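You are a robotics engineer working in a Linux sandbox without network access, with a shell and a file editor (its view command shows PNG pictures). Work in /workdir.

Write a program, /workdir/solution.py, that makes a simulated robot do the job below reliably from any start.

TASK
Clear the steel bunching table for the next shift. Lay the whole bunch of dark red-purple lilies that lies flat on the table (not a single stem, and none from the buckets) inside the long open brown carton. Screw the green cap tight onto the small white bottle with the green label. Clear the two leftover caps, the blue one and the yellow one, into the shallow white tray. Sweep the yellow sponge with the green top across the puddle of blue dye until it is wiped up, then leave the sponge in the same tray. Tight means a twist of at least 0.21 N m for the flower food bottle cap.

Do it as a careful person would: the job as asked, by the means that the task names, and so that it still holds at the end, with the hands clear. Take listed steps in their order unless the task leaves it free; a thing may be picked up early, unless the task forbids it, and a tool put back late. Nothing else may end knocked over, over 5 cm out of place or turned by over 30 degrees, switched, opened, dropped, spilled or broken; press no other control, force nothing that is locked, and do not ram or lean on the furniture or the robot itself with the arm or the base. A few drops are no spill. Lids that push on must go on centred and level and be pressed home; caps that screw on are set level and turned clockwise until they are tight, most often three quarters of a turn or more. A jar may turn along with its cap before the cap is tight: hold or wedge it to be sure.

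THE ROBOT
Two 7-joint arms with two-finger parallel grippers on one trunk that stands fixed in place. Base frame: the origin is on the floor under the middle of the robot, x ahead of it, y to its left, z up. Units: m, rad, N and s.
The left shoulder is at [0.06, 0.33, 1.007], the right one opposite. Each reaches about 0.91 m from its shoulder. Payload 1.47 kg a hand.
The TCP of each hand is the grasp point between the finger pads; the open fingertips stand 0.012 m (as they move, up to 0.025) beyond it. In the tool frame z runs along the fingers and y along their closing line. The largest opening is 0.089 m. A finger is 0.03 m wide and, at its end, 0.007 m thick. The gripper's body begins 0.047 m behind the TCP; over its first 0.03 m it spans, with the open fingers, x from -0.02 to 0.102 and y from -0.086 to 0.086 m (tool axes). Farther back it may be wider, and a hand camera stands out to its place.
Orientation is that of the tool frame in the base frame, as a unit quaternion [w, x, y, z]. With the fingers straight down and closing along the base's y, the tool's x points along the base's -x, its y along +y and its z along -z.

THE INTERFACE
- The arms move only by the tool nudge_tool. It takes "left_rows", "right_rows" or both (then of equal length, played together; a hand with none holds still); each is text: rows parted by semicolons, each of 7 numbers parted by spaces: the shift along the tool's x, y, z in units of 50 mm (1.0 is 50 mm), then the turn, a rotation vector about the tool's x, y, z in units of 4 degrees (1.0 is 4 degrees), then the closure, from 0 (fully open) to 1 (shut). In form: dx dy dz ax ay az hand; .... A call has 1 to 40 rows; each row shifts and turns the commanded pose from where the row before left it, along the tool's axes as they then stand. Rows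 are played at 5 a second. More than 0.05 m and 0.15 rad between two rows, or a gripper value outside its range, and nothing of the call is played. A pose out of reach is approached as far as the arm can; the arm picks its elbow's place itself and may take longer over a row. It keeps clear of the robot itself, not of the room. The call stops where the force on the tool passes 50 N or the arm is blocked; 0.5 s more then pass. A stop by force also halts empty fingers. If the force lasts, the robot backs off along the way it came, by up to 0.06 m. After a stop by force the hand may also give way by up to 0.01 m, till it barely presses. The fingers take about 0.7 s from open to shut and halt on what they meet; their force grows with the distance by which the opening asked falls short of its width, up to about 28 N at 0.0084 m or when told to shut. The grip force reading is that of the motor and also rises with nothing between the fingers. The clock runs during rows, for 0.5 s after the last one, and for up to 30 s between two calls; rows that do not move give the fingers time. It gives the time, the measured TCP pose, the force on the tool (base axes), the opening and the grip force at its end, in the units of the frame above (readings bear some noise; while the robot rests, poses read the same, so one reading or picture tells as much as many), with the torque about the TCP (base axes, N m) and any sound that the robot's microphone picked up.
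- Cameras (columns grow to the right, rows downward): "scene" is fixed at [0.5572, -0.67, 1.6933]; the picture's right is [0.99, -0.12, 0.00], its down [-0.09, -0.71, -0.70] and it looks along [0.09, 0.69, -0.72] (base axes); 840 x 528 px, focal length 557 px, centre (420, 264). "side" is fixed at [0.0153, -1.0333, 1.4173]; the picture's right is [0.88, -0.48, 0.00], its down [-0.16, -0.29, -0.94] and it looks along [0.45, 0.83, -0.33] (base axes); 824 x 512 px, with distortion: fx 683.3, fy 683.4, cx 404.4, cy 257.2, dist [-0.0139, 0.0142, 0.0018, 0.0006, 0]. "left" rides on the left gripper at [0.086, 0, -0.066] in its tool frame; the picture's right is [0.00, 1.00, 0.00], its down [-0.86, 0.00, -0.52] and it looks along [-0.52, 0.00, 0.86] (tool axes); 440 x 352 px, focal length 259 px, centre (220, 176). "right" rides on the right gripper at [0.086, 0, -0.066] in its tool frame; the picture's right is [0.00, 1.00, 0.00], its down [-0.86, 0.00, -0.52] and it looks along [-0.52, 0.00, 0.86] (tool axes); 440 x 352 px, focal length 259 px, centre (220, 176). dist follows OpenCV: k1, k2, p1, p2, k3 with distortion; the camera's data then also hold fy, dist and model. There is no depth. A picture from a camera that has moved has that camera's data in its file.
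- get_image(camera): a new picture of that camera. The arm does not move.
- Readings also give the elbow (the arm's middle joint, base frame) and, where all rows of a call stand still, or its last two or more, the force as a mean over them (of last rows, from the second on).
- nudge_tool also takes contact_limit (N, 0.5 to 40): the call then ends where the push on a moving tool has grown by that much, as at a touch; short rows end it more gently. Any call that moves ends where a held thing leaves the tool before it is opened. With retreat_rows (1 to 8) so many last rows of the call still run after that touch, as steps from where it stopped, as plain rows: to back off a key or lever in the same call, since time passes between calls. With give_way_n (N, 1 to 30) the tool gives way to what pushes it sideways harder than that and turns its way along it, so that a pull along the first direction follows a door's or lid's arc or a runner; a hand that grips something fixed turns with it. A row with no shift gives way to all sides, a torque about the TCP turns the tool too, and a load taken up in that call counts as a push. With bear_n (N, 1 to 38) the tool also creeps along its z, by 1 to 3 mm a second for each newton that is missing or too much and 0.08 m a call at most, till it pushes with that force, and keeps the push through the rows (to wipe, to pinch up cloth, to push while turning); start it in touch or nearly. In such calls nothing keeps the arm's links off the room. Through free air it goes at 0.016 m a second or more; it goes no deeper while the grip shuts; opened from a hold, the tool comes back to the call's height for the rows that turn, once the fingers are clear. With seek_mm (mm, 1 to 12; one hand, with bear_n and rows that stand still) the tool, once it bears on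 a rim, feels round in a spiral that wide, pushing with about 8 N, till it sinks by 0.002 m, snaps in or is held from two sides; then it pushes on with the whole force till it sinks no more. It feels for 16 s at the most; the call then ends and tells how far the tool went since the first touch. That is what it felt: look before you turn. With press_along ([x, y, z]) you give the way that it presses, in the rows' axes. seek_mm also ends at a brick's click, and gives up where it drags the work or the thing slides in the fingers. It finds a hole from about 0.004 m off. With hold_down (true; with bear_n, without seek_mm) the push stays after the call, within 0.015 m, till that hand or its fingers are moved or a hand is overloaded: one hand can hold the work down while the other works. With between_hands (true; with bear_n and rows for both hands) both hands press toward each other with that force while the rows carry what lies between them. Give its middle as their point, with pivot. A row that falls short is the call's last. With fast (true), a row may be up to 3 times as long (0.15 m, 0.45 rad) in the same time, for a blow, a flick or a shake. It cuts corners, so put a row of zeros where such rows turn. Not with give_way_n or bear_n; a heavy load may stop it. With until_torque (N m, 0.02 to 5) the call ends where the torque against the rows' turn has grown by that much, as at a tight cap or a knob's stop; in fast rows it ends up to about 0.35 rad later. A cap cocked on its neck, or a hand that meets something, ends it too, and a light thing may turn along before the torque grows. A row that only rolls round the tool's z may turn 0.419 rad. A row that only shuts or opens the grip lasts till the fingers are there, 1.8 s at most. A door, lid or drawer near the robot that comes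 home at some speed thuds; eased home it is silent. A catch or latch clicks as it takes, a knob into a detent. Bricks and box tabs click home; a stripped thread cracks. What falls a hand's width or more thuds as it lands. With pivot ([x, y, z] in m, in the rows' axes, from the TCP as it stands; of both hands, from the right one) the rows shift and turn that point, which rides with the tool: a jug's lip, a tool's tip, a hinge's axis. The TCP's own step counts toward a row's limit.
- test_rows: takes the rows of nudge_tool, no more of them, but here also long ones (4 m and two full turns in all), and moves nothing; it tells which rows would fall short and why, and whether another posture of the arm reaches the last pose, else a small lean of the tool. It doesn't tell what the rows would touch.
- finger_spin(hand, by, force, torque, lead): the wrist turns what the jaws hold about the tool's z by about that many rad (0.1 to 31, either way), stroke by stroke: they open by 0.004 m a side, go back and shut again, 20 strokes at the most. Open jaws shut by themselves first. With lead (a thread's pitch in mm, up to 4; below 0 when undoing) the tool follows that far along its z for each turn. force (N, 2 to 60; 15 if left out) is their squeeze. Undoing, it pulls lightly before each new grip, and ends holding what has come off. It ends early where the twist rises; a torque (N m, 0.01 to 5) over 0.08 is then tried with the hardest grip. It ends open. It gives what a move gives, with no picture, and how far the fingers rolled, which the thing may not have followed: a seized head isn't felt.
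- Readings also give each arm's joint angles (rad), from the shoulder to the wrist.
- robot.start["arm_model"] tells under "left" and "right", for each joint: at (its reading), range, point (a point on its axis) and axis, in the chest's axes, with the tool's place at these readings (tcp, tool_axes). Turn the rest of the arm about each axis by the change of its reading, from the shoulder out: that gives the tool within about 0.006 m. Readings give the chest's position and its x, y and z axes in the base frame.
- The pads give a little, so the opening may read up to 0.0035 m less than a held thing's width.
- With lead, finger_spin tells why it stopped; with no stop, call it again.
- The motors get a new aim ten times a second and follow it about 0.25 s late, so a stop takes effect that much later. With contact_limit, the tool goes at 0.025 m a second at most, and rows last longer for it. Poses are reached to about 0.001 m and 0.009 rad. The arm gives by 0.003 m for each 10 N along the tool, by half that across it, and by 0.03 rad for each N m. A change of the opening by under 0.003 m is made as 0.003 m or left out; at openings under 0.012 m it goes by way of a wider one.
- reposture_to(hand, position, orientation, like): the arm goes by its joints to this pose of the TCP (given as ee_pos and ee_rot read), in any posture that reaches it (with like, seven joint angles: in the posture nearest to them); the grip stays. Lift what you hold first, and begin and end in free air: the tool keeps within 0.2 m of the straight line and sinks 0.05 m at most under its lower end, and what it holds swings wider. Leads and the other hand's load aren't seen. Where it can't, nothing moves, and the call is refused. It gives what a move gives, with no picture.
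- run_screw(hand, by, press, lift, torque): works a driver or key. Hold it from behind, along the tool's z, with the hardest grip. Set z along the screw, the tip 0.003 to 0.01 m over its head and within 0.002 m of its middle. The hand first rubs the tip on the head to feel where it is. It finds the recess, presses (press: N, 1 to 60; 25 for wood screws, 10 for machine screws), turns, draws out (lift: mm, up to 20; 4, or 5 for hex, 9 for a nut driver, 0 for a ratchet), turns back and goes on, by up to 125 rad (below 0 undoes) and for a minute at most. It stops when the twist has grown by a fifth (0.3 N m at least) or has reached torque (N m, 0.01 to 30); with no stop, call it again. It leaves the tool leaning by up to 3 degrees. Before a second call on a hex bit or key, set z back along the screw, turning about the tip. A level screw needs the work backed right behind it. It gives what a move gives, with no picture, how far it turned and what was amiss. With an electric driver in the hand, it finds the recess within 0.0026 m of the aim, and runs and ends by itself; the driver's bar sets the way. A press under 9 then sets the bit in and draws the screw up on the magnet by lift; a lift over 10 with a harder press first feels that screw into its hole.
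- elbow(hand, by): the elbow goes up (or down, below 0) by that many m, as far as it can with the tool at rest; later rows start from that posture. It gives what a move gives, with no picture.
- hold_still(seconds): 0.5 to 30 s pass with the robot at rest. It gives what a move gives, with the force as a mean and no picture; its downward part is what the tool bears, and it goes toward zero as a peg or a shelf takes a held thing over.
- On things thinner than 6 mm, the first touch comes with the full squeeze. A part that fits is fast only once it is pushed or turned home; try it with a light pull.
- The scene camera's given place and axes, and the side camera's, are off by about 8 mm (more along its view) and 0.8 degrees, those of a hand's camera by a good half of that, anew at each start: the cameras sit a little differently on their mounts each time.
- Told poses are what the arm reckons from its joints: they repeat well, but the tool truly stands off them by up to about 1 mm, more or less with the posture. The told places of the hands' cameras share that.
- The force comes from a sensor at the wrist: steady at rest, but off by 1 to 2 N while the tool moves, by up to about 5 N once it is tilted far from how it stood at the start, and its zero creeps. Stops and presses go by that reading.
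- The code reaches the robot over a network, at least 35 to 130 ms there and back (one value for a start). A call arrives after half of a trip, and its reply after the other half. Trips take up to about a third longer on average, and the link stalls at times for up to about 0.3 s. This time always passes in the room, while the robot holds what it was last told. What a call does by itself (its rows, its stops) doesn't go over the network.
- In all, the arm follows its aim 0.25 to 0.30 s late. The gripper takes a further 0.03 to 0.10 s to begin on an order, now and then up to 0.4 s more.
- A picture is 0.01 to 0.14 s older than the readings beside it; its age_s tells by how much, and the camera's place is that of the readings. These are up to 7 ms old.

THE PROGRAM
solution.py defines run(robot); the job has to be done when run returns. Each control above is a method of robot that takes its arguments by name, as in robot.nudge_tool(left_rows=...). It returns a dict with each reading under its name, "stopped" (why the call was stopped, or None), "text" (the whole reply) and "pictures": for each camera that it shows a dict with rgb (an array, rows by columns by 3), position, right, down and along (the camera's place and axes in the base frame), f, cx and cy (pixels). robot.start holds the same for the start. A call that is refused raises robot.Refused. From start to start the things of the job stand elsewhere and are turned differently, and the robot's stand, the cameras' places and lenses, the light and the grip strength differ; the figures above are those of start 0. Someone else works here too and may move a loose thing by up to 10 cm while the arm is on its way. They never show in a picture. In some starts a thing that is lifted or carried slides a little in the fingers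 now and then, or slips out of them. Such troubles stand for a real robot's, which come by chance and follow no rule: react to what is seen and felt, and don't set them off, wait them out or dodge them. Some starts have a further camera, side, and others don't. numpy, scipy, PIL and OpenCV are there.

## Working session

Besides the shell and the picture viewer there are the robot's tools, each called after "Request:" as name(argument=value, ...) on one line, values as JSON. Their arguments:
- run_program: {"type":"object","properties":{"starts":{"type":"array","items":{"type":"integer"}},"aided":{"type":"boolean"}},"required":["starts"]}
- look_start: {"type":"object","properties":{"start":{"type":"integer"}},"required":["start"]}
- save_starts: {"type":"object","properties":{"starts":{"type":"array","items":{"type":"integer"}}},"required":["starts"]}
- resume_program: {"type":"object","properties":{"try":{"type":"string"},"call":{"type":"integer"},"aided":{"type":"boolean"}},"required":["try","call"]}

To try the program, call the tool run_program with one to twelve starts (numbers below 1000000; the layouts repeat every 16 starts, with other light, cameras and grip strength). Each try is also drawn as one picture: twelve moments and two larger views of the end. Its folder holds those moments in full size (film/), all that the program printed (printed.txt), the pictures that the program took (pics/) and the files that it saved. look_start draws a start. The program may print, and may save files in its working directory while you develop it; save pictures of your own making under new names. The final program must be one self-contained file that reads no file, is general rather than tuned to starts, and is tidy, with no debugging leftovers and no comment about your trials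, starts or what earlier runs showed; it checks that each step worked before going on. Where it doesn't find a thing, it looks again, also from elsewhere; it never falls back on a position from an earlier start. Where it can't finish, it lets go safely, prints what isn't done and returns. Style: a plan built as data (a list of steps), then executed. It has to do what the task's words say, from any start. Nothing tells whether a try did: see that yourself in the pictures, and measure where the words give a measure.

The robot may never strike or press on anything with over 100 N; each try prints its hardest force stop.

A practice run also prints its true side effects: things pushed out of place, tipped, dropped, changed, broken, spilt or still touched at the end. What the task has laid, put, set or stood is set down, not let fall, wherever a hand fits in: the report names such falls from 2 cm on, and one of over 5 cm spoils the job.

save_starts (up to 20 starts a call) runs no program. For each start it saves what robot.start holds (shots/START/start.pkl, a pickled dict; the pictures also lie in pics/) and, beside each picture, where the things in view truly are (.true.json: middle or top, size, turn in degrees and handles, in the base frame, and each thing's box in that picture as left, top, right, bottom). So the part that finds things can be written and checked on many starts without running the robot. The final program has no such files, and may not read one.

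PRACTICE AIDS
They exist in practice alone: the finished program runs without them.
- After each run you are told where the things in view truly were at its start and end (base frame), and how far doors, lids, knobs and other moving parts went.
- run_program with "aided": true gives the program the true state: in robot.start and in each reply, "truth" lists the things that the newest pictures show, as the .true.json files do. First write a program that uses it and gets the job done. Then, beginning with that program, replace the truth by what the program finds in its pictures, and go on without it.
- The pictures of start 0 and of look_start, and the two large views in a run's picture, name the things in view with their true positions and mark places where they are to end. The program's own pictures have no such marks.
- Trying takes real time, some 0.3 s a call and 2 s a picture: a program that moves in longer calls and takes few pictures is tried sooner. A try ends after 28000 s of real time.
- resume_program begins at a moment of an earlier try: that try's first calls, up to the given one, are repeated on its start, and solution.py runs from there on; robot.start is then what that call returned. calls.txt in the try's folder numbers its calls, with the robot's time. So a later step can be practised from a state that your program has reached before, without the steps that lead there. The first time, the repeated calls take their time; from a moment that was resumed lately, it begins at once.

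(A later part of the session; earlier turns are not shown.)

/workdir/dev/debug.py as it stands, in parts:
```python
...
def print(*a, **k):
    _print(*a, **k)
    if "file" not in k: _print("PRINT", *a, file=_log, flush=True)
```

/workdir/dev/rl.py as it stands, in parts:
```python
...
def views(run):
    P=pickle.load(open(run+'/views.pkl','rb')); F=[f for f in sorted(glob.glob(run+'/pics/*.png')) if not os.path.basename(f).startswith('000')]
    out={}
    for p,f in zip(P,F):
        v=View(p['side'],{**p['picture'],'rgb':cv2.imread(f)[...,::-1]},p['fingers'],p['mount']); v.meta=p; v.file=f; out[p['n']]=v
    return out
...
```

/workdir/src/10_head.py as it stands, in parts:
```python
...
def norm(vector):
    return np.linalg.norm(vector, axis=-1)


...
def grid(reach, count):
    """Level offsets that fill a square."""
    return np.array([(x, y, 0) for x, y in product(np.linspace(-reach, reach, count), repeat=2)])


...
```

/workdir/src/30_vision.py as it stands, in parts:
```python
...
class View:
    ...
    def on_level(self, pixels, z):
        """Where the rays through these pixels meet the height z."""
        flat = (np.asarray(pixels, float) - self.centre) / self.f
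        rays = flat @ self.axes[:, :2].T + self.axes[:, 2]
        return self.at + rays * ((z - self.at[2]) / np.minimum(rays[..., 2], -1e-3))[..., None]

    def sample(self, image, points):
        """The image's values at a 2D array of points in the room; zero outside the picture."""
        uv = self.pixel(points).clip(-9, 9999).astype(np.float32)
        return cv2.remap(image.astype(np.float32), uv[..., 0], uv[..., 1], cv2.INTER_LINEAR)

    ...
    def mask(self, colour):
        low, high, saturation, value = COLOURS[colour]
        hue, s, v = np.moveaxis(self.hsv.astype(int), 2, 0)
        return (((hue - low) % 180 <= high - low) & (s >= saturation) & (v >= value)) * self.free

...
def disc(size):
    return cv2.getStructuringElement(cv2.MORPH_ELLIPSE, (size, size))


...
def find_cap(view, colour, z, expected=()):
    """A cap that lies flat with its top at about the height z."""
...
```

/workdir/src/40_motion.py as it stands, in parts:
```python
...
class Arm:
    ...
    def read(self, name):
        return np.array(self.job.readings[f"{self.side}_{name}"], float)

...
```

```bash
cd /workdir; cat src/50_job.py src/60_bunch.py
```

```text
# ---------------------------------------------------------------- the table

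CAPS = ("green cap", "blue cap", "yellow cap")
SMALL_THINGS = ("tray", "bottle", "sponge") + CAPS
LOOSE_THINGS = SMALL_THINGS + ("bunch",)
USUAL_TABLE_HEIGHT = 0.86   # where the calibration begins


def best_of(options, scores, trouble):
    if not len(options) or not np.isfinite(np.max(scores)):
        raise StepFailed(trouble)
    return options[int(np.argmax(scores))]


class Job:
    """The robot, and what it knows of the table."""

    def __init__(self, robot):
        self.robot, self.readings = robot, dict(robot.start)
        self.left, self.right = Arm(self, "left"), Arm(self, "right")
        self.random = np.random.default_rng(0)
        self.table = USUAL_TABLE_HEIGHT
        self.calibrated = False
        self.things = {}
        self.buckets = []
        self.carton_drawn_by = 0.0
        self.bottle_capped = False
        self.cap_turned_by = 0.0
        self.cap_tight = False
        self.dye = None

    def call(self, control, **arguments):
        reply = getattr(self.robot, control)(**arguments)
        self.readings.update(reply)
        return reply

    def shapes(self, name):
        thing = self.things[name]
        if name == "bunch":
            return [Block(Thing(thing.place([-0.09, 0, 0.02]), thing.yaw), (0.15, 0), 0.016),
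                    Block(Thing(thing.place([0.18, 0, 0.09]), thing.yaw), (0.07, 0), 0.06)]
        if name == "bottle":
            return [Block(Thing(thing.at - 0.025 * UP), rounding=BOTTLE_RADIUS),
                    Block(Thing(thing.at + 0.01 * self.bottle_capped * UP), rounding=CAP_RADIUS)]
        if name in CAPS:
            return [Block(thing, rounding=CAP_RADIUS)]
        size = {"carton": CARTON_SIZE, "tray": TRAY_SIZE, "sponge": SPONGE_SIZE}[name]
        return [Block(thing, size[:2] / 2, hollow=name != "sponge")]

    def blocks(self, *without):
        """All that a hand must keep off, without the named things and those that are carried about."""
        without += tuple({self.left.holding, self.right.holding} - {"bottle"})
        blocks = [block for name in self.things if name not in without for block in self.shapes(name)]
        if "table" not in without:
            top = self.table + (0 if "bottle" in self.things else CAPPED_HEIGHT)
            blocks.append(Block(Thing(np.array([0.9, 0, top])), (0.6, 1.0)))
        return blocks + self.buckets

    def keep_off_buckets(self):
        """Marks the room beyond both ends of the carton, where the buckets with their flowers stand."""
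        carton = self.things["carton"]
        self.buckets = [Block(Thing(carton.place([0.6 * end, 0, top]), carton.yaw), half, 0.03, height)
                        for end in (1, -1)
                        for top, half, height in ((0.175, (0.165, 0.135), 0.4), (0.435, (0.215, 0.185), 0.28))]

    def in_tray(self, points):
        return "tray" in self.things and self.things["tray"].surrounds(points, TRAY_SIZE)

    def find(self, name, view):
        if name == "bunch":
            return find_bunch(view, self.table + STEMS_HEIGHT)
        if name == "tray":
            return find_tray([view], self.table)
        if name == "bottle":
            cap = self.bottle_capped and find_cap(view, "green", self.table + CAPPED_HEIGHT, [self.things[name].at])
            return Thing(at_height(cap.at, self.table + BOTTLE_HEIGHT)) if cap else find_bottle(view, self.table)
        for floor in (self.table, self.table + WALL):
            thing = (find_sponge(view, floor + SPONGE_SIZE[2]) if name == "sponge"
                     else find_cap(view, name.split()[0], floor + CAP_HEIGHT))
            if not thing or not self.in_tray(thing.at):
                break
        return thing

    def note(self, view, names=SMALL_THINGS):
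        """Notes where the named things are in this picture; gives the names of those that it shows."""
        found = {name: self.find(name, view) for name in names
                 if name not in (self.left.holding, self.right.holding)}
        self.things.update({name: thing for name, thing in found.items() if thing})
        return [name for name, thing in found.items() if thing]

    def look_from(self, arm, pose):
        arm.other.park()
        arm.go(pose)
        return arm.look()

    def overview(self, arm, y, x=0.52):
        return arm.within_reach(pose_at([x, y, self.table + 0.36], 0.0, np.radians(38)))

    def over_carton(self, arm, y):
        return arm.within_reach(pose_at([0.7, y + 0.1 * arm.sign, self.table + 0.34], 0.0, np.radians(42)))

    def see_carton(self, y=None):
        """Finds the carton from above, beginning where its middle is thought to be; gives the picture."""
        y = self.things["carton"].at[1] if y is None else y
        views = []
        for arm, aside in ((self.left, 0.0), (self.left, -0.1), (self.right, 0.0)):
            views.append(self.look_from(arm, self.over_carton(arm, y + aside)))
            carton = find_carton(views, self.table)
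            if carton:
                self.things["carton"] = carton
                return views[-1]
        raise StepFailed("the carton is not to be seen")

    def viewpoints(self, name):
        """Places from which to look for a thing, the likeliest first."""
        y = self.things[name].at[1] if name in self.things else 0.0
        if name == "bunch":
            spots = [(y - 0.04, 0.44), (y + 0.08, 0.42), (y - 0.16, 0.48)] if name in self.things else []
            spots += [(0.45, 0.42), (0.6, 0.4), (0.3, 0.46), (0.15, 0.55)]
            return [(self.left, self.overview(self.left, at, x)) for at, x in spots]
        near = self.left if y > -0.03 or name in CAPS and y > -0.1 else self.right
        spots = ((np.clip(y, -0.35, 0.0), 0.52), (0.0, 0.62), (0.15, 0.52), (-0.15, 0.55), (0.0, 0.42))
        aslant = [(arm, pose_at(arm.rest[:3] + [0.05, -0.07 * arm.sign, 0], -0.8 * arm.sign, 1.0))
                  for arm in (near, near.other)]
        return [(arm, self.overview(arm, at, x)) for at, x in spots for arm in (near, near.other)] + aslant

    def locate(self, name):
        """Looks for a thing from one place after another, and notes the others on the way."""
        for arm, pose in self.viewpoints(name):
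            in_the_way = arm.holding or arm.other.holding and arm.room_from_other(pose)[0] < 0.03
            if not in_the_way and arm.clearance(pose, self.blocks())[0] > 0.02:
                if name in self.note(self.look_from(arm, pose), LOOSE_THINGS if name == "bunch" else SMALL_THINGS):
                    return self.things[name]
        raise StepFailed(f"the {name} is not to be seen")

    def has_moved(self, name, view, by):
        """Looks at a thing again. Gives whether it lies otherwise now, and None if it isn't in view."""
        before = self.things[name]
        if not self.note(view, [name]):
            return None
        now = self.things[name]
        return bool(norm((now.at - before.at)[:2]) + 0.03 * abs(wrap(now.yaw - before.yaw, np.pi)) > by)


def survey(job):
    """Finds everything, and calibrates the hand cameras on the caps."""
    job.right.park()
    job.left.park()
    views = [job.right.look(), job.left.look(), job.look_from(job.left, job.overview(job.left, 0.0))]
    job.note(views[-1])
    cardboard = coloured_points(views[-1], "brown", job.table + CARTON_SIZE[2])
    carton_views = [job.see_carton(np.median(cardboard[:, 1]) if len(cardboard) else 0.0)]
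    job.keep_off_buckets()
    caps = np.mean([job.things[name].at for name in CAPS if name in job.things] or [job.locate(CAPS[0]).at], 0)
    for arm in (job.left, job.right):
        ahead = arm.bearing(caps)
        for spin, tilt, toward in np.radians([(0, 45, 0), (-85, 22, -40), (0, 12, 0), (85, 22, 40)]):
            pose = arm.viewpoint(caps, 0.3, ahead + arm.sign * spin, tilt, ahead + arm.sign * toward)
            if arm.clearance(pose, job.blocks())[0] > 0.015:
                views.append(job.look_from(arm, pose))
    carton_views.append(job.look_from(job.right, job.over_carton(job.right, job.things["carton"].at[1])))
    views += carton_views + [job.look_from(job.right, job.overview(job.right, -0.12))]

    sightings = [(view, colour, view.pixel(cap.at)) for view, colour in product(views, ("green", "blue", "yellow"))
                 if (cap := find_cap(view, colour, job.table + CAP_HEIGHT))]
    mounts, table, miss = calibrate(sightings, job.table)
    if len(sightings) < 12 or miss > 0.8:
        raise StepFailed("the pictures of the caps do not agree")
    job.table, job.left.mount, job.right.mount = table, mounts["left"], mounts["right"]
    job.calibrated = True
    for view in views:
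        view.remount(mounts[view.side])
    job.things = {"carton": find_carton(carton_views, job.table) or job.things["carton"]}
    job.keep_off_buckets()
    for name in LOOSE_THINGS:
        found = [thing for view in views if (thing := job.find(name, view))]
        if found:
            job.things[name] = min(found, key=lambda one: sum(norm(one.at - other.at) for other in found))
    for name in LOOSE_THINGS:
        if name not in job.things:
            job.locate(name)


def all_is_found(job):
    return job.calibrated and all(name in job.things for name in LOOSE_THINGS)


# ---------------------------------------------------------------- the bunch

STEMS_OPENING, STEMS_RELEASE = 0.064, 0.042
STEMS_DEPTH = 0.008         # of the stems beyond the TCP
GENTLE_GAP = 0.012          # the most that may be left under the bunch when it is let go
FINGER_HALF_WIDTH = 0.015


@dataclass
class Lay:
    """A way to lay the bunch: where and at what pitch it is held, and how low that gets it."""
    behind: float
    pitch: float
    pose: np.ndarray
    gap: float


def stems_direction(bunch):
    return unit(level(bunch.yaw) + BUNCH_SLOPE * UP)


def bunch_balls(bunch):
    along = np.linspace(0.015, BUNCH_LENGTH - 0.05, 20) - BUNCH_BALANCE
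    return np.column_stack([bunch.at + along[:, None] * stems_direction(bunch),
                            np.interp(along, (0, 0.25), (0.015, 0.058))])


def with_sag(balls, pose, behind):
    """Adds balls where the bunch would be if its weight turned it in the fingers."""
    sag = turn(-(0.06 + 1.6 * behind) * axes_of(pose)[:, 1])
    return np.vstack([balls, np.column_stack([pose[:3] + (balls[:, :3] - pose[:3]) @ sag.T, balls[:, 3]])])


def stems_pose(bunch, behind, pitch, roll):
    """The pose that holds the stems so far behind the balance point, the camera toward the blooms."""
    direction = stems_direction(bunch)
    side = unit(np.cross(direction, UP))
    axes = np.column_stack([direction, side, np.cross(direction, side)]) @ turn([roll, 0, 0]) @ turn([0, pitch, 0])
    return pose_of(bunch.at - behind * direction - STEMS_DEPTH * axes[:, 2], axes)


def lowest_lay(job, behind, pitches):
    """The lowest that the left hand gets the bunch into the carton with such a hold."""
    arm, carton = job.left, job.things["carton"]
    blocks = job.blocks("table", "bunch", "tray", "sponge", *CAPS)
    resting = WALL + STEMS_HEIGHT - CARTON_SIZE[2]

    def laid(values):
        along, across, gap, yaw, pitch, roll, _ = values
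        bunch = Thing(carton.place([along, across, resting + gap]), carton.yaw + np.pi + yaw)
        return bunch_balls(bunch), stems_pose(bunch, behind, pitch, roll)

    def margins(values):
        balls, pose = laid(values)
        inside = CARTON_SIZE[:2] / 2 - WALL - abs(carton.local(balls[:, :3]))[:, :2] - balls[:, 3:]
        return np.concatenate([inside[[0, -1]].ravel() - 0.010, gaps(blocks, *arm.body(pose, STEMS_RELEASE, balls[:0]))[0],
                               [arm.slack(pose)]]) - values[6]

    bounds = [(-0.1, 0.1), (-0.1, 0.1), (0, 0.2), (-0.3, 0.3), pitches, (0, 1.0), (0.004, 0.012)]
    answers = [minimize(lambda v: v[2] - v[6] + 0.004 * v[4] ** 2, [0.04, across, 0.08, 0, pitches[1], roll, 0.004],
                        bounds=bounds, constraints={"type": "ineq", "fun": margins}).x
               for across, roll in ((0.03, 0.45), (0, 0.6), (-0.02, 0.8))]
    answers = [values for values in answers if margins(values).min() > -0.001]
    best = best_of(answers, [values[6] - values[2] for values in answers], "the carton is out of reach")
    return Lay(behind, best[4], laid(best)[1], best[2])


def choose_lay(job):
    """Of the holds that can lay the bunch gently, the nearest to its balance point."""
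    lays = []
    for behind, pitch in ((0.015, 0.43), (0.035, 0.4), (0.06, 0.1), (0.09, 0.1)):
        lays.append(lowest_lay(job, behind, (0.0, pitch)))
        if lays[-1].gap < GENTLE_GAP / 2:
            break
    return min(lays, key=lambda lay: lay.gap)


def nudge_carton(job, by):
    """Draws the carton's left end nearer with the shut fingers or, below zero, pushes it away."""
    arm, carton = job.left, job.things["carton"]
    away = carton.yaw - np.pi / 2
    spot = np.array([CARTON_SIZE[0] / 3, CARTON_SIZE[1] / 2, 0])
    if by > 0:
        touch = pose_at(carton.place(spot - [0, WALL, 0]), away, np.radians(28), (-FINGER_HALF_WIDTH, 0, 0))
    else:
        touch = pose_at(carton.place(spot - 0.03 * UP), away, np.radians(50), (FINGER_HALF_WIDTH, 0, fingertip(0.02)))
    clear = 0.012 * np.sign(by) * level(away)
    start, end = shifted(touch, clear), shifted(touch, -by * level(away) + 0.2 * max(by, 0) * UP)
    arm.grip(0.02)
    arm.go(raised(start, 0.045))
    arm.move(start, contact_limit=3)
    arm.follow([end], contact_limit=8)
    arm.move(shifted(arm.pose, clear), raised(shifted(arm.pose, clear), 0.05))
    arm.grip(OPEN)
    job.see_carton()
    job.carton_drawn_by += (carton.place(spot) - job.things["carton"].place(spot)) @ level(away)


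def room_to_draw(job):
    """How far the carton's left end can come nearer before its wall meets something."""
    carton = job.things["carton"]
    along = np.linspace(-0.5, 0.5, 67) * CARTON_SIZE[0]
    share = 0.15 + 0.85 * (along / CARTON_SIZE[0] + 0.5) / (1 / 3 + 0.5)
    blocks = job.blocks("table", "carton")
    for by in np.arange(0.04 - job.carton_drawn_by, 0.008, -0.002):
        wall = np.column_stack([along, CARTON_SIZE[1] / 2 + by * share, np.full_like(along, 0.01 - CARTON_SIZE[2])])
        if gaps(blocks, carton.place(wall), 0).min() > 0.005:
            return by
    return 0.0


def take_bunch(job, lay):
    arm = job.left
    for _ in range(4):
        bunch = job.locate("bunch")
        poses = np.array([stems_pose(bunch, lay.behind, lay.pitch, roll) for roll in angles(0, 30, 5)])
        ease = arm.ease(poses, job.blocks("table", "bunch"), STEMS_OPENING, (0.07, 0.14))
        pose = best_of(poses, ease - 0.01 * abs(angles(0, 30, 5) - 0.17), "there is no room to take the bunch")
        arm.asked_width = STEMS_OPENING
        arm.go(arm.above(stems_pose(bunch, max(lay.behind, 0.04), 0.0, 0.17), 0.1))
        offset = stems_offset(arm.look(), bunch)
        if offset is None or np.any(np.abs(offset) > (0.02, 0.01)):
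            continue
        aside = offset[1] * level(bunch.yaw + np.pi / 2)
        bunch.at, pose = bunch.at + aside, shifted(pose, aside)
        arm.move(arm.above(pose, 0.06))
        arm.follow([pose], contact_limit=4)
        if arm.is_at(pose, 0.005) and 0.018 < arm.grip(0) < 0.04:
            arm.take_up("bunch", with_sag(bunch_balls(bunch), pose, lay.behind))
            return
        arm.grip(STEMS_OPENING)
        arm.move(arm.above(pose, 0.07))
    raise StepFailed("the fingers did not get the stems")


def lower_bunch(arm, lay):
    """Lowers the bunch; if its blooms have sagged and touch first, the stems swing down round them."""
    arm.move(arm.above(lay.pose, 0.12), arm.above(lay.pose, 0.07), contact_limit=5)
    height_left = arm.lower(lay.pose)
    if height_left > 0.008:
        axes = axes_of(arm.pose)
        to_blooms = axes @ arm.load[-1, :3]
        swing = turn(height_left * np.cross(to_blooms, UP) / norm(to_blooms) ** 2)
        arm.follow([arm.within_reach(pose_of(lay.pose[:3], swing @ axes), 0.004)], step=0.004, contact_limit=3)
    if arm.pose[2] - lay.pose[2] + lay.gap > 0.04:
        arm.move(arm.above(lay.pose, 0.12))
        raise StepFailed("the bunch met something on the way down")


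def lay_bunch(job):
    arm = job.left
    lay = choose_lay(job)
    for _ in range(2):
        if lay.gap > GENTLE_GAP and room_to_draw(job):
            nudge_carton(job, room_to_draw(job))
            lay = choose_lay(job)
    if lay.gap > 0.04:
        raise StepFailed("the carton is too far away to lay the bunch in it")
    take_bunch(job, lay)
    arm.move(arm.lifted(0.035), step=0.01)
    lift = arm.pose[2] - arm.taken_at[2]
    arm.go(arm.above(lay.pose, 0.1 + lift - lay.gap), margin=0.03)
    lower_bunch(arm, lay)
    arm.let_go(max(STEMS_RELEASE, arm.read("grip_width") + 0.01))
    out = shifted(arm.pose, -0.04 * axes_of(arm.pose)[:, 2] + 0.01 * UP)
    arm.move(out, arm.above(out, 0.09), step=0.015)
    arm.grip(OPEN)


def bunch_in_carton(job):
    """Whether the bunch is seen to lie on the carton's floor from end to end."""
    for aside in (0.0, -0.07, -0.14):
        bunch = find_bunch(job.see_carton(job.things["carton"].at[1] + aside), job.table + WALL + STEMS_HEIGHT)
        if bunch:
            return job.things["carton"].surrounds(bunch_balls(bunch)[:, :3], CARTON_SIZE).all()
    return False


def return_carton(job):
    if not carton_in_place(job):
        nudge_carton(job, -job.carton_drawn_by)


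def carton_in_place(job):
    return job.carton_drawn_by < 0.01
```

```bash
cd /workdir; cat src/70_caps.py src/80_wipe.py src/90_plan.py
```

```text
# ---------------------------------------------------------------- taking small things

CAP_OPENING, CAP_GRIP, CAP_RELEASE = 0.058, 0.033, 0.05
SPONGE_OPENING, SPONGE_GRIP = 0.075, 0.045


def low_grasp(point, spin, tilt, width):
    """The pose whose fingertips reach down to just that point, with the pads over it."""
    corner = point - level(spin) * FINGER_HALF_WIDTH * (1 - tilt / np.radians(55))
    return pose_at(corner, spin, tilt, (-FINGER_HALF_WIDTH, 0, fingertip(width)))


def balls_of(name, thing):
    """A cap or the sponge as balls in the base frame."""
    if name == "sponge":
        radius = 0.008
        offsets = [np.multiply(corner, SPONGE_SIZE / 2 - radius) * (1.05, 1.05, 1) - SPONGE_SIZE[2] / 2 * UP
                   for corner in product((-1, 0, 1), (-1, 0, 1), (-1, 1))]
    else:
        radius = CAP_HEIGHT / 2
        offsets = (CAP_RADIUS - radius) * level(angles(0, 300, 60)) - radius * UP
    return np.column_stack([thing.place(offsets), np.full(len(offsets), radius)])


def carried(arm, pose, middle, places, twists):
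    """The poses that bring a held thing's middle to these places, keeping it level."""
    return np.array([shifted(swung(pose, middle, arm.bearing(place) + twist - pose[3]), place - middle)
                     for place in places for twist in twists])


def cap_grasp(job, name, places):
    """The arm and the pose that take a cap best, and can bring its top to one of the places."""
    top, blocks = job.things[name].at, job.blocks("table", name)
    options, scores = [], []
    for arm, tilt in product((job.left, job.right), angles(10, 50, 5)):
        poses = np.array([low_grasp(top - (CAP_HEIGHT - 0.003) * UP, arm.bearing(top) + twist, tilt, 2 * CAP_RADIUS)
                          for twist in angles(-105, 105, 15)])
        here = arm.ease(poses, blocks, CAP_OPENING)
        there = arm.ease(carried(arm, poses[0], top, places, angles(-80, 80, 20)), blocks, CAP_RELEASE)
        options.append((arm, poses[here.argmax()]))
        scores.append(here.max() + there.max() - 0.02 * abs(tilt - 0.3))
    return best_of(options, scores, f"there is no room to take the {name}")


def sponge_grasp(job):
    """The right hand's best pose across the sponge's short side."""
    arm, sponge = job.right, job.things["sponge"]
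    holds = np.array(list(product((sponge.yaw, sponge.yaw + np.pi), angles(15, 55, 8), (0, 0.01, 0.02))))
    poses = np.array([low_grasp(sponge.at - 0.024 * UP - back * level(spin), spin, tilt, SPONGE_GRIP)
                      for spin, tilt, back in holds])
    ease = arm.ease(poses, job.blocks("table", "sponge"), SPONGE_OPENING)
    return arm, best_of(poses, ease - holds @ (0, 0.015, 0.5), "there is no room to take the sponge")


def take(job, name, choose_grasp, opening, grip):
    """Takes a cap or the sponge, looking again on the way in case it was moved; gives the arm."""
    job.locate(name)
    for _ in range(6):
        arm, pose = choose_grasp()
        expected = job.things[name].at
        arm.other.park()
        arm.asked_width = opening
        arm.go(arm.above(pose, 0.06))
        moved = job.has_moved(name, arm.look(), 0.006)
        if moved is None:
            job.locate(name)
        if moved is not False:
            continue
        pose = shifted(pose, job.things[name].at - expected)
        arm.follow([raised(pose, 0.02), pose], contact_limit=3)
        if arm.is_at(pose, 0.005):
            arm.grip(grip)
            if arm.feels_load():
                arm.take_up(name, balls_of(name, job.things[name]))
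                arm.move(arm.lifted(0.015), step=0.01)
                return arm
            arm.grip(opening)
        arm.move(arm.above(pose, 0.06))
    raise StepFailed(f"the fingers did not get the {name}")


def take_cap(job, name, places):
    return take(job, name, lambda: cap_grasp(job, name, places()), CAP_OPENING, CAP_GRIP)


# ---------------------------------------------------------------- the bottle

TIGHT_TWIST = 0.30          # N m, with a margin over the 0.21 that is asked for
THREAD_PITCH = 3            # mm
LEAST_TURN = 2.0            # rad; a cap that jams sooner sits askew


def cap_in_hand(arm, view):
    """The middle of the held cap's top, as the hand's camera sees it."""
    top = find_held_cap(view, arm.load_middle() + CAP_HEIGHT / 2 * UP)
    if top is None:
        raise StepFailed("the green cap does not sit level in the fingers")
    return top


def feel_for_seat(arm, on_rim):
    """Lowers the cap at and round the aim till it sinks over the neck."""
    arm.move(raised(on_rim, 0.012), step=0.015)
    rings = [radius * level(on_rim[3] + angles(0, 330, step)) for radius, step in ((0.0016, 60), (0.0032, 45))]
    for pose in shifted(on_rim, np.vstack([np.zeros(3), *rings])):
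        if arm.lower(pose, force=2, beyond=0.011) < -0.005:
            return
        arm.move(raised(pose, 0.005))
    arm.move(raised(on_rim, 0.025))
    raise StepFailed("the cap does not sink over the bottle's neck")


def seat_cap(job):
    job.bottle_capped, job.cap_turned_by, job.cap_tight = False, 0.0, False
    arm = take_cap(job, "green cap", lambda: [job.things["bottle"].at + (CAP_HEIGHT + 0.01) * UP])
    arm.go(arm.above(arm.taken_at, BOTTLE_HEIGHT + 0.02))
    for _ in range(4):
        over = job.things["bottle"].at + (CAP_HEIGHT / 2 + 0.012) * UP
        poses = carried(arm, arm.pose, arm.load_middle(), [over], angles(-60, 60, 10))
        pose = best_of(poses, arm.ease(poses, job.blocks(), CAP_OPENING), "the bottle is out of reach")
        arm.go(shifted(pose, 0.01 * UP - 0.045 * level(pose[3])))
        view = arm.look(past_fingers=False)
        moved = job.has_moved("bottle", view, 0.008)
        if moved is None:
            job.locate("bottle")
        if moved is False:
            break
    else:
        raise StepFailed("the bottle does not stay in its place")
    feel_for_seat(arm, shifted(arm.pose, job.things["bottle"].at + CAP_HEIGHT * UP - cap_in_hand(arm, view)))
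    arm.let_go(CAP_OPENING)
    del job.things["green cap"]
    job.bottle_capped = True
    arm.move(shifted(arm.pose, -0.06 * axes_of(arm.pose)[:, 2]), step=0.015)


def cap_on_bottle(job):
    """Whether the right camera finds the cap on the bottle; it stays where it sees that."""
    arm, bottle = job.right, job.things["bottle"].at
    for distance, tilt in ((0.22, 30), (0.19, 42), (0.3, 36)):
        view = job.look_from(arm, arm.viewpoint(bottle, distance, arm.bearing(bottle), np.radians(tilt)))
        job.bottle_capped = bool(find_cap(view, "green", job.table + CAPPED_HEIGHT, [bottle]))
        if job.bottle_capped:
            job.note(view, ["bottle"])
            break
    return job.bottle_capped


def bottle_hold(job):
    """How the left hand holds the bottle from the side, camera down, so that the right can turn the cap.

    Gives the holding pose, the least shift that brings the cap into reach and the right hand's pose."""
    left, right, bottle = job.left, job.right, job.things["bottle"].at
    blocks = job.blocks("bottle")
    shifts = grid(0.12, 49)
    turning = pose_at(at_height(bottle, job.table + CAPPED_HEIGHT + 0.013), right.bearing(bottle))
    foot = at_height(bottle, job.table + 0.01)
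    way = foot + shifts[:, None] * np.linspace(0.2, 1, 5)[:, None]
    room = gaps(job.blocks("table", "bottle"), np.vstack([way, [[foot] * 5]]), BOTTLE_RADIUS).min(1)
    shifts = shifts[(right.slack(shifted(turning, shifts)) > 0.012) & (room[:-1] >= min(room[-1], 0.01))]

    holds = np.array(list(product(angles(-70, 70, 10), angles(55, 70, 5), (0.085, 0.093, 0.1))))
    holds = holds[abs(holds[:, 0]) > 0.3]
    leans = left.bearing(bottle) + holds[:, 0]
    poses = np.array([pose_at(at_height(bottle, job.table + height), lean + np.pi, tilt, (0, 0, 0.006), lean)
                      for lean, (_, tilt, height) in zip(leans, holds)])
    liking = -abs(holds - (-0.4, 1.13, 0.093)) @ (0.006, 0.03, 0.2)
    room = np.min([left.clearance(shifted(poses, -back * axes_of(poses)[..., 2]), blocks, OPEN)
                   for back in (0, 0.03, 0.06)], axis=0)
    for shift in shifts[np.argsort(norm(shifts))][:60]:
        there = shifted(poses, shift)
        least = np.minimum(room, left.clearance(there, blocks, OPEN))
        usable = ((least > 0.006) & (np.minimum(left.slack(poses), left.slack(there)) > 0.008)
                  & (abs(left.twist(there)) < 2.9))
        if usable.any():
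            scores = np.where(usable, np.minimum(least, 0.015) + liking, -np.inf)
            return poses[scores.argmax()], shift, shifted(turning, shift)
    raise StepFailed("there is no room to hold the bottle")


def hold_bottle(job):
    """Closes the left hand on the bottle while the right camera watches; gives the planned poses."""
    left = job.left

    def stands_still():
        return job.has_moved("bottle", job.right.look(), 0.003) is False

    for _ in range(4):
        if not cap_on_bottle(job):
            raise StepFailed("the cap is not on the bottle")
        pose, shift, turning = bottle_hold(job)
        before = shifted(pose, -0.065 * axes_of(pose)[:, 2])
        left.asked_width = OPEN
        left.go(left.above(before, 0.08))
        if not stands_still():
            continue
        left.go(before)
        if not stands_still():
            continue
        if not left.follow([pose], contact_limit=3) and stands_still():
            left.grip(2 * BOTTLE_RADIUS + 0.004)
            left.grip(2 * BOTTLE_RADIUS - 0.009)
            if left.feels_load():
                left.take_up("bottle", np.array([[*pose[:3], BOTTLE_RADIUS]]))
                return pose, shift, turning
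            left.grip(OPEN)
        left.move(before)
    raise StepFailed("the fingers did not get the bottle")


def shift_bottle(arm, pose):
    if travel(arm.unwound(pose) - arm.pose) > 0.004:
        arm.move(raised(arm.pose, 0.005), raised(pose, 0.005), step=0.005)
        arm.lower(pose, force=4, beyond=0.0)


def turn_cap(job, turning):
    """Turns the cap with the right hand till the twist is reached."""
    arm = job.right
    top = at_height(turning, job.table + CAPPED_HEIGHT)
    over = arm.within_reach(pose_at(top + 0.06 * UP, turning[3], np.radians(10)), 0.008)
    arm.asked_width = 0.055
    arm.go(over, margin=0.03)
    cap = find_cap(arm.look(), "green", top[2], [top])
    if not cap or norm(cap.at - top) > 0.01:
        raise StepFailed("the cap is not on the bottle")
    turning = shifted(turning, cap.at - top)
    arm.move(raised(turning, 0.018))
    arm.move(turning, contact_limit=3)
    for _ in range(2):
        reply = job.call("finger_spin", hand=arm.side, by=6.3, force=20, torque=TIGHT_TWIST, lead=THREAD_PITCH)
        job.cap_turned_by += abs(reply["fingers rolled"])
        if "torque asked" in (reply["stopped"] or ""):
            job.cap_tight = job.cap_turned_by > LEAST_TURN
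            if job.cap_tight:
                break
            job.call("finger_spin", hand=arm.side, by=-job.cap_turned_by - 1, force=20, lead=-THREAD_PITCH)
            job.cap_turned_by = 0.0
            arm.grip(0.055)
            arm.move(turning, contact_limit=3)
    arm.grip(0.06)
    arm.move(raised(arm.pose, 0.02))
    arm.go(over)


def release_bottle(arm):
    arm.let_go(OPEN)
    arm.move(shifted(arm.pose, -0.075 * axes_of(arm.pose)[:, 2]), step=0.015)


def tighten_cap(job):
    if not job.bottle_capped:
        seat_cap(job)
    pose, shift, turning = hold_bottle(job)
    shift_bottle(job.left, shifted(pose, shift))
    turn_cap(job, turning)
    job.right.park()
    shift_bottle(job.left, pose)
    release_bottle(job.left)


def cap_is_tight(job):
    return cap_on_bottle(job) and job.cap_tight


# ---------------------------------------------------------------- the tray

def tray_places(job, name):
    """Where the middle of a thing may go in the tray: the caps share one end, the sponge has the rest."""
    tray = job.things["tray"]
    floor = WALL - TRAY_SIZE[2]
    if name == "sponge":
        return tray.place([(x, y, floor + SPONGE_SIZE[2] / 2)
                           for x, y in product(np.linspace(-0.05, 0.05, 11), (-0.015, 0, 0.015))])
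    ends = [np.sign(tray.local(job.things[cap].at)[0]) for cap in CAPS
            if cap != name and cap in job.things and job.in_tray(job.things[cap].at)]
    return tray.place([(x * end, y, floor + CAP_HEIGHT / 2)
                       for end, x, y in product(ends or (1, -1), (0.052, 0.068), (0.042, 0.027, -0.027, -0.042))])


def bring_over_tray(job, arm, opening):
    """Carries the held thing to over its place in the tray; gives the pose that sets it down there."""
    poses = carried(arm, arm.pose, arm.load_middle(), tray_places(job, arm.holding), angles(-90, 90, 10))
    pose = best_of(poses, arm.ease(poses, job.blocks("table"), opening), f"the tray has no room for the {arm.holding}")
    arm.go(arm.above(pose, TRAY_SIZE[2] + 0.008), margin=0.012)
    return pose


def put_in_tray(job, arm, opening):
    if arm.lower(bring_over_tray(job, arm, opening)) > 0.012:
        arm.move(arm.above(arm.pose, 0.04))
        raise StepFailed(f"the {arm.holding} met something on the way down")
    arm.let_go(opening)
    arm.move(arm.above(arm.pose, 0.06))


def clear_cap(job, name):
    arm = take_cap(job, name, lambda: tray_places(job, name) + CAP_HEIGHT / 2 * UP)
    put_in_tray(job, arm, CAP_RELEASE)


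def lies_in_tray(job, name):
    job.locate("tray")
    return job.in_tray(balls_of(name, job.locate(name))[:, :3]).all()


# ---------------------------------------------------------------- the dye

WIPE_FORCE = 5              # N


def see_dye(job):
    """Points of the table that are blue with dye; the left hand looks from a second place if there are none."""
    arm = job.left
    for y, x in ((0.2, 0.52), (0.08, 0.5)):
        view = job.look_from(arm, job.overview(arm, y, x))
        job.note(view)
        points = coloured_points(view, "dye", job.table)
        sight_lines = np.linspace(points, (points + view.at) / 2, 25)
        open_table = (gaps(job.blocks("table"), sight_lines, 0).min(0) > 0.013) & ~job.in_tray(points)
        along, across, _ = job.things["carton"].local(points).T
        points = points[open_table & (abs(along) < 0.4) & (across > CARTON_SIZE[1] / 2) & (across < 0.39)]
        if len(points) > 3:
            return points
    return points[:0]


def choose_stroke(job, dye, height):
    """The two ends of the stroke that takes the held sponge, long side first, over the most dye."""
    arm, blocks = job.right, job.blocks("table")
    pose, middle = arm.pose, arm.load_middle()
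    strokes, scores = [], []
    for twist in angles(-120, 120, 15):
        patch = Thing(at_height(dye.mean(0), height), arm.bearing(dye.mean(0)) + twist)
        across, along, _ = patch.local(dye).T
        turned = swung(pose, middle, patch.yaw - pose[3])
        stations = np.arange(along.min() - 0.035, along.max() + 0.04, 0.008)
        for aside in (0, -0.01, 0.01, -0.02, 0.02, -0.035, 0.035):
            lane = (across.min() + across.max()) / 2 + aside
            poses = shifted(turned, patch.place([(lane, station, 0) for station in stations]) - middle)
            usable = np.isfinite(arm.ease(poses, blocks, SPONGE_GRIP, ())) & (arm.clearance(poses, blocks) > 0.012)
            run = max(np.split(np.arange(len(usable)), np.nonzero(~usable)[0]), key=lambda part: usable[part].sum())
            run = run[usable[run]]
            if len(run) < 4:
                continue
            beyond = np.maximum(stations[run[0]] - along, along - stations[run[-1]])
            depth = np.minimum(SPONGE_SIZE[0] / 2 - abs(across - lane), SPONGE_SIZE[1] / 2 - beyond)
            strokes.append((poses[run[0]], poses[run[-1]]))
            scores.append(np.clip(depth / 0.012, 0, 1).mean() - 0.002 * abs(twist) - 0.1 * abs(aside))
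    return best_of(strokes, scores, "the dye is out of reach")


def take_sponge(job):
    if job.right.holding != "sponge":
        take(job, "sponge", lambda: sponge_grasp(job), SPONGE_OPENING, SPONGE_GRIP)


def wipe_dye(job):
    """Wipes to and fro, and looks with the sponge out of the way, till no dye is left."""
    arm = job.right
    if job.dye is None:
        puddle = see_dye(job)
        if not len(puddle):
            raise StepFailed("the dye is not to be seen")
        job.dye = puddle
    take_sponge(job)
    for _ in range(3):
        job.left.park()
        start, end = choose_stroke(job, job.dye, job.table + SPONGE_SIZE[2] / 2)
        arm.go(raised(start, 0.015), margin=0.012)
        arm.lower(start, force=3)
        down = [float(v) for v in -UP @ axes_of(start)]
        height = arm.pose[2] - start[2]
        arm.follow(raised(np.array([end, start]), height), step=0.012, bear_n=WIPE_FORCE, press_along=down)
        arm.move(raised(start, 0.015), step=0.01)
        bring_over_tray(job, arm, SPONGE_OPENING)
        job.dye = see_dye(job)
        if dye_is_gone(job):
            break


def dye_is_gone(job):
    return job.dye is not None and not len(job.dye)


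def stow_sponge(job):
    take_sponge(job)
    put_in_tray(job, job.right, SPONGE_OPENING)


# ---------------------------------------------------------------- the plan

@dataclass
class Step:
    goal: str
    action: callable
    check: callable
    vital: bool = False     # without it, it isn't safe to go on


PLAN = [
    Step("survey the table", survey, all_is_found, vital=True),
    Step("lay the lilies in the carton", lay_bunch, bunch_in_carton, vital=True),
    Step("leave the carton where it stood", return_carton, carton_in_place),
    Step("set the green cap on the bottle", seat_cap, cap_on_bottle, vital=True),
    Step("screw the green cap tight", tighten_cap, cap_is_tight, vital=True),
    Step("put the blue cap in the tray",
         partial(clear_cap, name="blue cap"), partial(lies_in_tray, name="blue cap")),
    Step("put the yellow cap in the tray",
         partial(clear_cap, name="yellow cap"), partial(lies_in_tray, name="yellow cap")),
    Step("wipe up the dye", wipe_dye, dye_is_gone),
    Step("leave the sponge in the tray", stow_sponge, partial(lies_in_tray, name="sponge")),
]
ATTEMPTS = 4


def free_hand(arm):
    """Sets down what the hand holds, where it came from if it can, and takes the hand out of the way."""
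    if arm.holding == "bottle":
        shift_bottle(arm, arm.taken_at)
        release_bottle(arm)
    if arm.holding:
        with suppress(StepFailed):
            arm.go(arm.lifted(0.03))
    if arm.holding:
        arm.lower(raised(arm.pose, arm.taken_at[2] - arm.pose[2]))
    if arm.feels_load():
        arm.let_go(min(arm.read("grip_width") + 0.025, OPEN))
        arm.move(arm.above(arm.pose, 0.06))
    arm.park()


def free_hands(job):
    for arm in (job.right, job.left, job.right):
        try:
            free_hand(arm)
        except (StepFailed, job.robot.Refused) as trouble:
            print(f"Freeing the {arm.side} hand: {trouble}")


def attempt(job, goal, work):
    try:
        return work(job)
    except (StepFailed, job.robot.Refused) as trouble:
        print(f"To {goal}: {trouble}")
        free_hands(job)
        return False


def carry_out(job, step):
    for _ in range(ATTEMPTS):
        attempt(job, step.goal, step.action)
        if attempt(job, step.goal, step.check):
            return True
        print(f"To {step.goal}: not done yet")
    return False


def run(robot):
    job, undone = Job(robot), list(PLAN)
    for step in PLAN:
        if carry_out(job, step):
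            undone.remove(step)
        elif step.vital:
            break
    free_hands(job)
    print("Not done: " + "; ".join(step.goal for step in undone) if undone else "All done.")
```

```bash
cd /workdir; cat dev/rl.py dev/vt.py dev/debug.py dev/ed.py; ls runs | tail -20; ls runs/016_start400006 runs/016_start400006/pics | head -40
```

```text
"""load views of a run: V=views(run) -> dict n->View (with .meta)"""
import sys,glob,pickle,time,os
exec("".join(open(f).read() for f in sorted(glob.glob('/workdir/src/*.py'))))
np.set_printoptions(precision=4,suppress=True,linewidth=200)
def views(run):
    P=pickle.load(open(run+'/views.pkl','rb')); F=[f for f in sorted(glob.glob(run+'/pics/*.png')) if not os.path.basename(f).startswith('000')]
    out={}
    for p,f in zip(P,F):
        v=View(p['side'],{**p['picture'],'rgb':cv2.imread(f)[...,::-1]},p['fingers'],p['mount']); v.meta=p; v.file=f; out[p['n']]=v
    return out
def sheet(ims,cols,path='/workdir/out/m.png',scale=1,labels=None):
    ims=[cv2.resize(np.ascontiguousarray(i.clip(0,255).astype(np.uint8)),None,fx=scale,fy=scale,interpolation=cv2.INTER_AREA if scale<1 else cv2.INTER_CUBIC) for i in ims]
    for i,l in zip(ims,labels or []): cv2.putText(i,str(l),(3,14),0,.45,(255,0,0),1)
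    ims+= [ims[0]*0]*(-len(ims)%cols)
    cv2.imwrite(path,np.vstack([np.hstack(ims[i:i+cols]) for i in range(0,len(ims),cols)])[...,::-1])
if __name__=='__main__' and len(sys.argv)>2:
    V=views(glob.glob('/workdir/runs/'+sys.argv[1])[0]); ns=[int(a) for a in sys.argv[2:]]
    sheet([V[n].rgb for n in ns],min(3,len(ns)),labels=ns)
"""check cap detection against truth in aided runs"""
exec(open('dev/rl.py').read().split("if __name__")[0])
from multiprocessing import Pool
N={'green':'flower food bottle cap','blue':'blue dye bottle cap','yellow':'buffer bottle cap'}
def one(r):
    V=views(r); out=[]; E=[]
    for n,v in V.items():
        T={t['name']:t for t in v.meta['truth']}
        if not v.meta['mount'].any() or len(v.meta['fingers'])==0: continue
        for c,name in N.items():
            t=T.get(name); top=t and np.array(t['centre'])+[0,0,.008]
            for z in [v.meta['table']+.016]+[v.meta['table']+.174]*(c=='green'):
                f=find_cap(v,c,z); should=t and abs(top[2]-z)<.008
                if f and should: E.append(norm((f.at-top)[:2]))
                if f and t and (not should or E[-1]>.004): out.append(('FALSE',n,c,f.at.round(3).tolist()))
                if not f and should and v.shows(top+.028*level(angles(0,330,30))).all(): out.append(('miss',n,c))
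    return r,len(E),np.round(np.percentile(E,[50,95])*1000,1),out
if __name__=='__main__':
    for x in Pool(4).map(one,sorted(sum([glob.glob('runs/'+a+'*') for a in sys.argv[1:]],[]))): print(*x)


# ---- DEV ONLY
import pickle, time, traceback
np.set_printoptions(precision=4, suppress=True, linewidth=200)
_log = open("log.txt", "w"); _pics = []
def L(*a): print(*a, file=_log, flush=True)
_call = Job.call
def _dcall(self, control, **k):
    who = ">".join(f.name for f in traceback.extract_stack()[-7:-1] if f.name not in ("play", "follow", "carry_out", "attempt", "_dco", "<lambda>", "run", "_run"))
    r = _call(self, control, **k)
    if control == "test_rows":
        self.n = getattr(self, "n", 0) + 1
        if self.n < 8 or any("short" in a for a in r): L(f"#{self.n} STOP test", {a: b for a, b in r.items() if a != "truth"})
        return r
    h = "left" if "left_rows" in k or k.get("hand") == "left" else "right"; arm = getattr(self, h)
    extra = {a: b for a, b in r.items() if a not in self.robot.start and a != "truth" and "joints allow" not in a and "mean force" not in a}
    self.n = getattr(self, "n", 0) + 1
    L(f"#{self.n} t{r['t']:.1f} {who} {h} n{k.get(h + '_rows', '').count(';') + 1}", {a: b for a, b in k.items() if "rows" not in a} or "", "p", arm.pose.round(3), "sl%.3f" % arm.slack(arm.pose), "F", r[h + "_ft_force"], "M", r[h + "_moment"], "w", r[h + "_grip_width"], r[h + "_finger_force"], "q", np.round(r[h + "_joint angles"], 1).tolist(), "el", np.round(r[h + "_elbow"], 2).tolist(), "STOP " + ("touch" if "changed by as much" in r["stopped"] else r["stopped"]) if r["stopped"] else "", extra or "")
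    return r
Job.call = _dcall
def _dlook(self, past_fingers=True):
    r = self.job.robot.get_image(camera=self.side); picture = r["pictures"][self.side]
    self.job.n = getattr(self.job, "n", 0) + 1
    pose, fingers = self.pose, finger_balls(float(self.read("grip_width")))
    fingers[:, :3] = pose[:3] + fingers[:, :3] @ axes_of(pose).T
    f = fingers if past_fingers else []
    _pics.append(dict(n=self.job.n, side=self.side, picture={a: b for a, b in picture.items() if a != "rgb"}, fingers=f, mount=self.mount.copy(), table=self.job.table, truth=r.get("truth"), pose=pose, who=[f.name for f in traceback.extract_stack()[-5:-1]]))
    L(f"#{self.job.n} LOOK {self.side}", *[f"| {t['name'][:4]}{t['name'][-3:]} {t['centre']} {t.get('yaw', '')} {t.get('tilt', '') or ''}" for t in r.get("truth") or [] if _changed(t)])
    return View(self.side, picture, f, self.mount)
_seen = {}
def _changed(t):
    if "centre" not in t or "chrys" in t["name"] or "daisy" in t["name"]: return False
    k = (tuple(t["centre"]), t.get("yaw"), t.get("tilt")); c = _seen.get(t["name"]) != k; _seen[t["name"]] = k; return c
Arm.look = _dlook
_note = Job.note
def _dnote(self, view, *a, **k):
    got = _note(self, view, *a, **k); L("    saw", *[f"| {n} {self.things[n].at[:2]} {np.degrees(self.things[n].yaw):.0f}" for n in got]); return got
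Job.note = _dnote
def _trace(name):
    f = globals()[name]
    def g(*a, **k):
        t = time.process_time(); r = f(*a, **k); L(f"    {name} ->", r, "%.1fs" % (time.process_time() - t)); return r
    globals()[name] = g
for _n in "calibrate find_carton choose_lay stems_offset room_to_draw cap_in_hand bottle_hold choose_stroke".split():
    if _n in globals(): _trace(_n)
_co = carry_out
def _dco(job, step):
    L("=====", step.goal); r = _co(job, step); L("=====", step.goal, r, job.readings["t"]); pickle.dump(_pics, open("views.pkl", "wb")); return r
carry_out = _dco
_print = print
def print(*a, **k):
    _print(*a, **k)
    if "file" not in k: _print("PRINT", *a, file=_log, flush=True)
def sub(p,a,b,new):
    s=open(p).read(); i=s.index(a); j=s.index(b,i) if b else len(s); open(p,'w').write(s[:i]+new+s[j:])
def rep(p,a,b):
    s=open(p).read(); assert a in s,(p,a); open(p,'w').write(s.replace(a,b))
H,V,M,J,B,C,W,P=['/workdir/src/'+n+'.py' for n in '10_head 30_vision 40_motion 50_job 60_bunch 70_caps 80_wipe 90_plan'.split()]
012_start26
012_start27
013_start27
014_start27
015_start1008
015_start1012
015_start1019
015_start52341
016_start1010
016_start1015
016_start1023
016_start123459
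016_start2000
016_start250014
016_start3004
016_start400006
016_start654328
016_start77777
016_start88893
016_start999993
runs/016_start400006:
calls.txt
film
film.png
log.txt
pics
printed.txt
solution.py
views.pkl

runs/016_start400006/pics:
000_left.json
000_left.png
000_right.json
000_right.png
000_scene.json
000_scene.png
000_side.json
000_side.png
018_right.json
018_right.png
019_left.json
019_left.png
024_left.json
024_left.png
029_left.json
029_left.png
033_left.json
033_left.png
039_left.json
039_left.png
044_left.json
044_left.png
050_left.json
050_left.png
061_right.json
061_right.png
069_right.json
069_right.png
074_right.json
```

```bash
cd /workdir; sed -i "s/sorted(glob.glob(run+'\/pics\/\*.png'))/sorted(glob.glob(run+'\/pics\/*.png'),key=lambda f:int(os.path.basename(f).split('_')[0]))/" dev/rl.py
cat > dev/t13.py <<'E'
exec(open('/workdir/dev/rl.py').read().split("if __name__")[0])
from multiprocessing import Pool
def one(r):
    V=views(r); cs=[];ds=[]
    for n,v in list(V.items())[:24]:
        z=0.876
        c=find_cap(v,'blue',z)
        if not c: continue
        s=v.sample(v.hsv[...,1],(c.at+grid(.01,5))[None])[0]
        cs.append(np.percentile(s,10))
        m=cv2.erode(v.mask('dye'),disc(5)); rr,cc=np.nonzero(m)
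        if len(rr)>50:
            p=v.on_level(np.column_stack([cc,rr]),.86); k=(norm((p-c.at)[:,:2])>.045)&(p[:,0]>.4)&(p[:,0]<.85)&(abs(p[:,1])<.3)
            if k.sum()>50: ds.append(np.percentile(v.hsv[rr[k],cc[k],1],95))
    return r,'cap',np.percentile(cs,[0,10,50]).round(),'dye',np.percentile(ds,[50,90,100]).round()
for x in Pool(2).imap(one,sorted(glob.glob('runs/016*')+glob.glob('runs/012*'))): print(*x,flush=True)
E
python3 dev/t13.py
```

```text
runs/012_start16 cap [145. 163. 215.] dye [139. 148. 151.]
runs/012_start17 cap [157. 167. 211.] dye [144. 153. 165.]
runs/012_start18 cap [142. 183. 216.] dye [132. 138. 141.]
runs/012_start19 cap [164. 166. 207.] dye [146. 153. 168.]
runs/012_start20 cap [142. 180. 205.] dye [116. 121. 123.]
runs/012_start21 cap [143. 160. 213.] dye [129. 133. 137.]
runs/012_start22 cap [160. 173. 219.] dye [148. 161. 170.]
runs/012_start23 cap [156. 160. 209.] dye [132. 146. 154.]
runs/012_start24 cap [151. 161. 209.] dye [142. 153. 160.]
runs/012_start25 cap [153. 158. 208.] dye [134. 151. 169.]
runs/012_start26 cap [133. 148. 205.] dye [138. 152. 159.]
runs/012_start27 cap [149. 177. 210.] dye [144. 166. 168.]
runs/016_start1010 cap [146. 172. 205.] dye [130. 143. 145.]
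runs/016_start1015 cap [165. 167. 213.] dye [136. 149. 157.]
runs/016_start1023 cap [150. 187. 205.] dye [136. 148. 149.]
runs/016_start123459 cap [156. 162. 213.] dye [144. 151. 154.]
runs/016_start2000 cap [160. 169. 209.] dye [152. 160. 164.]
runs/016_start250014 cap [145. 159. 210.] dye [129. 133. 136.]
runs/016_start3004 cap [153. 156. 199.] dye [116. 136. 151.]
runs/016_start400006 cap [148. 172. 209.] dye [137. 154. 158.]
runs/016_start654328 cap [157. 166. 208.] dye [134. 146. 159.]
runs/016_start77777 cap [146. 152. 211.] dye [142. 149. 152.]
runs/016_start88893 cap [137. 149. 208.] dye [130. 138. 140.]
runs/016_start999993 cap [169. 189. 221.] dye [154. 165. 182.]
```

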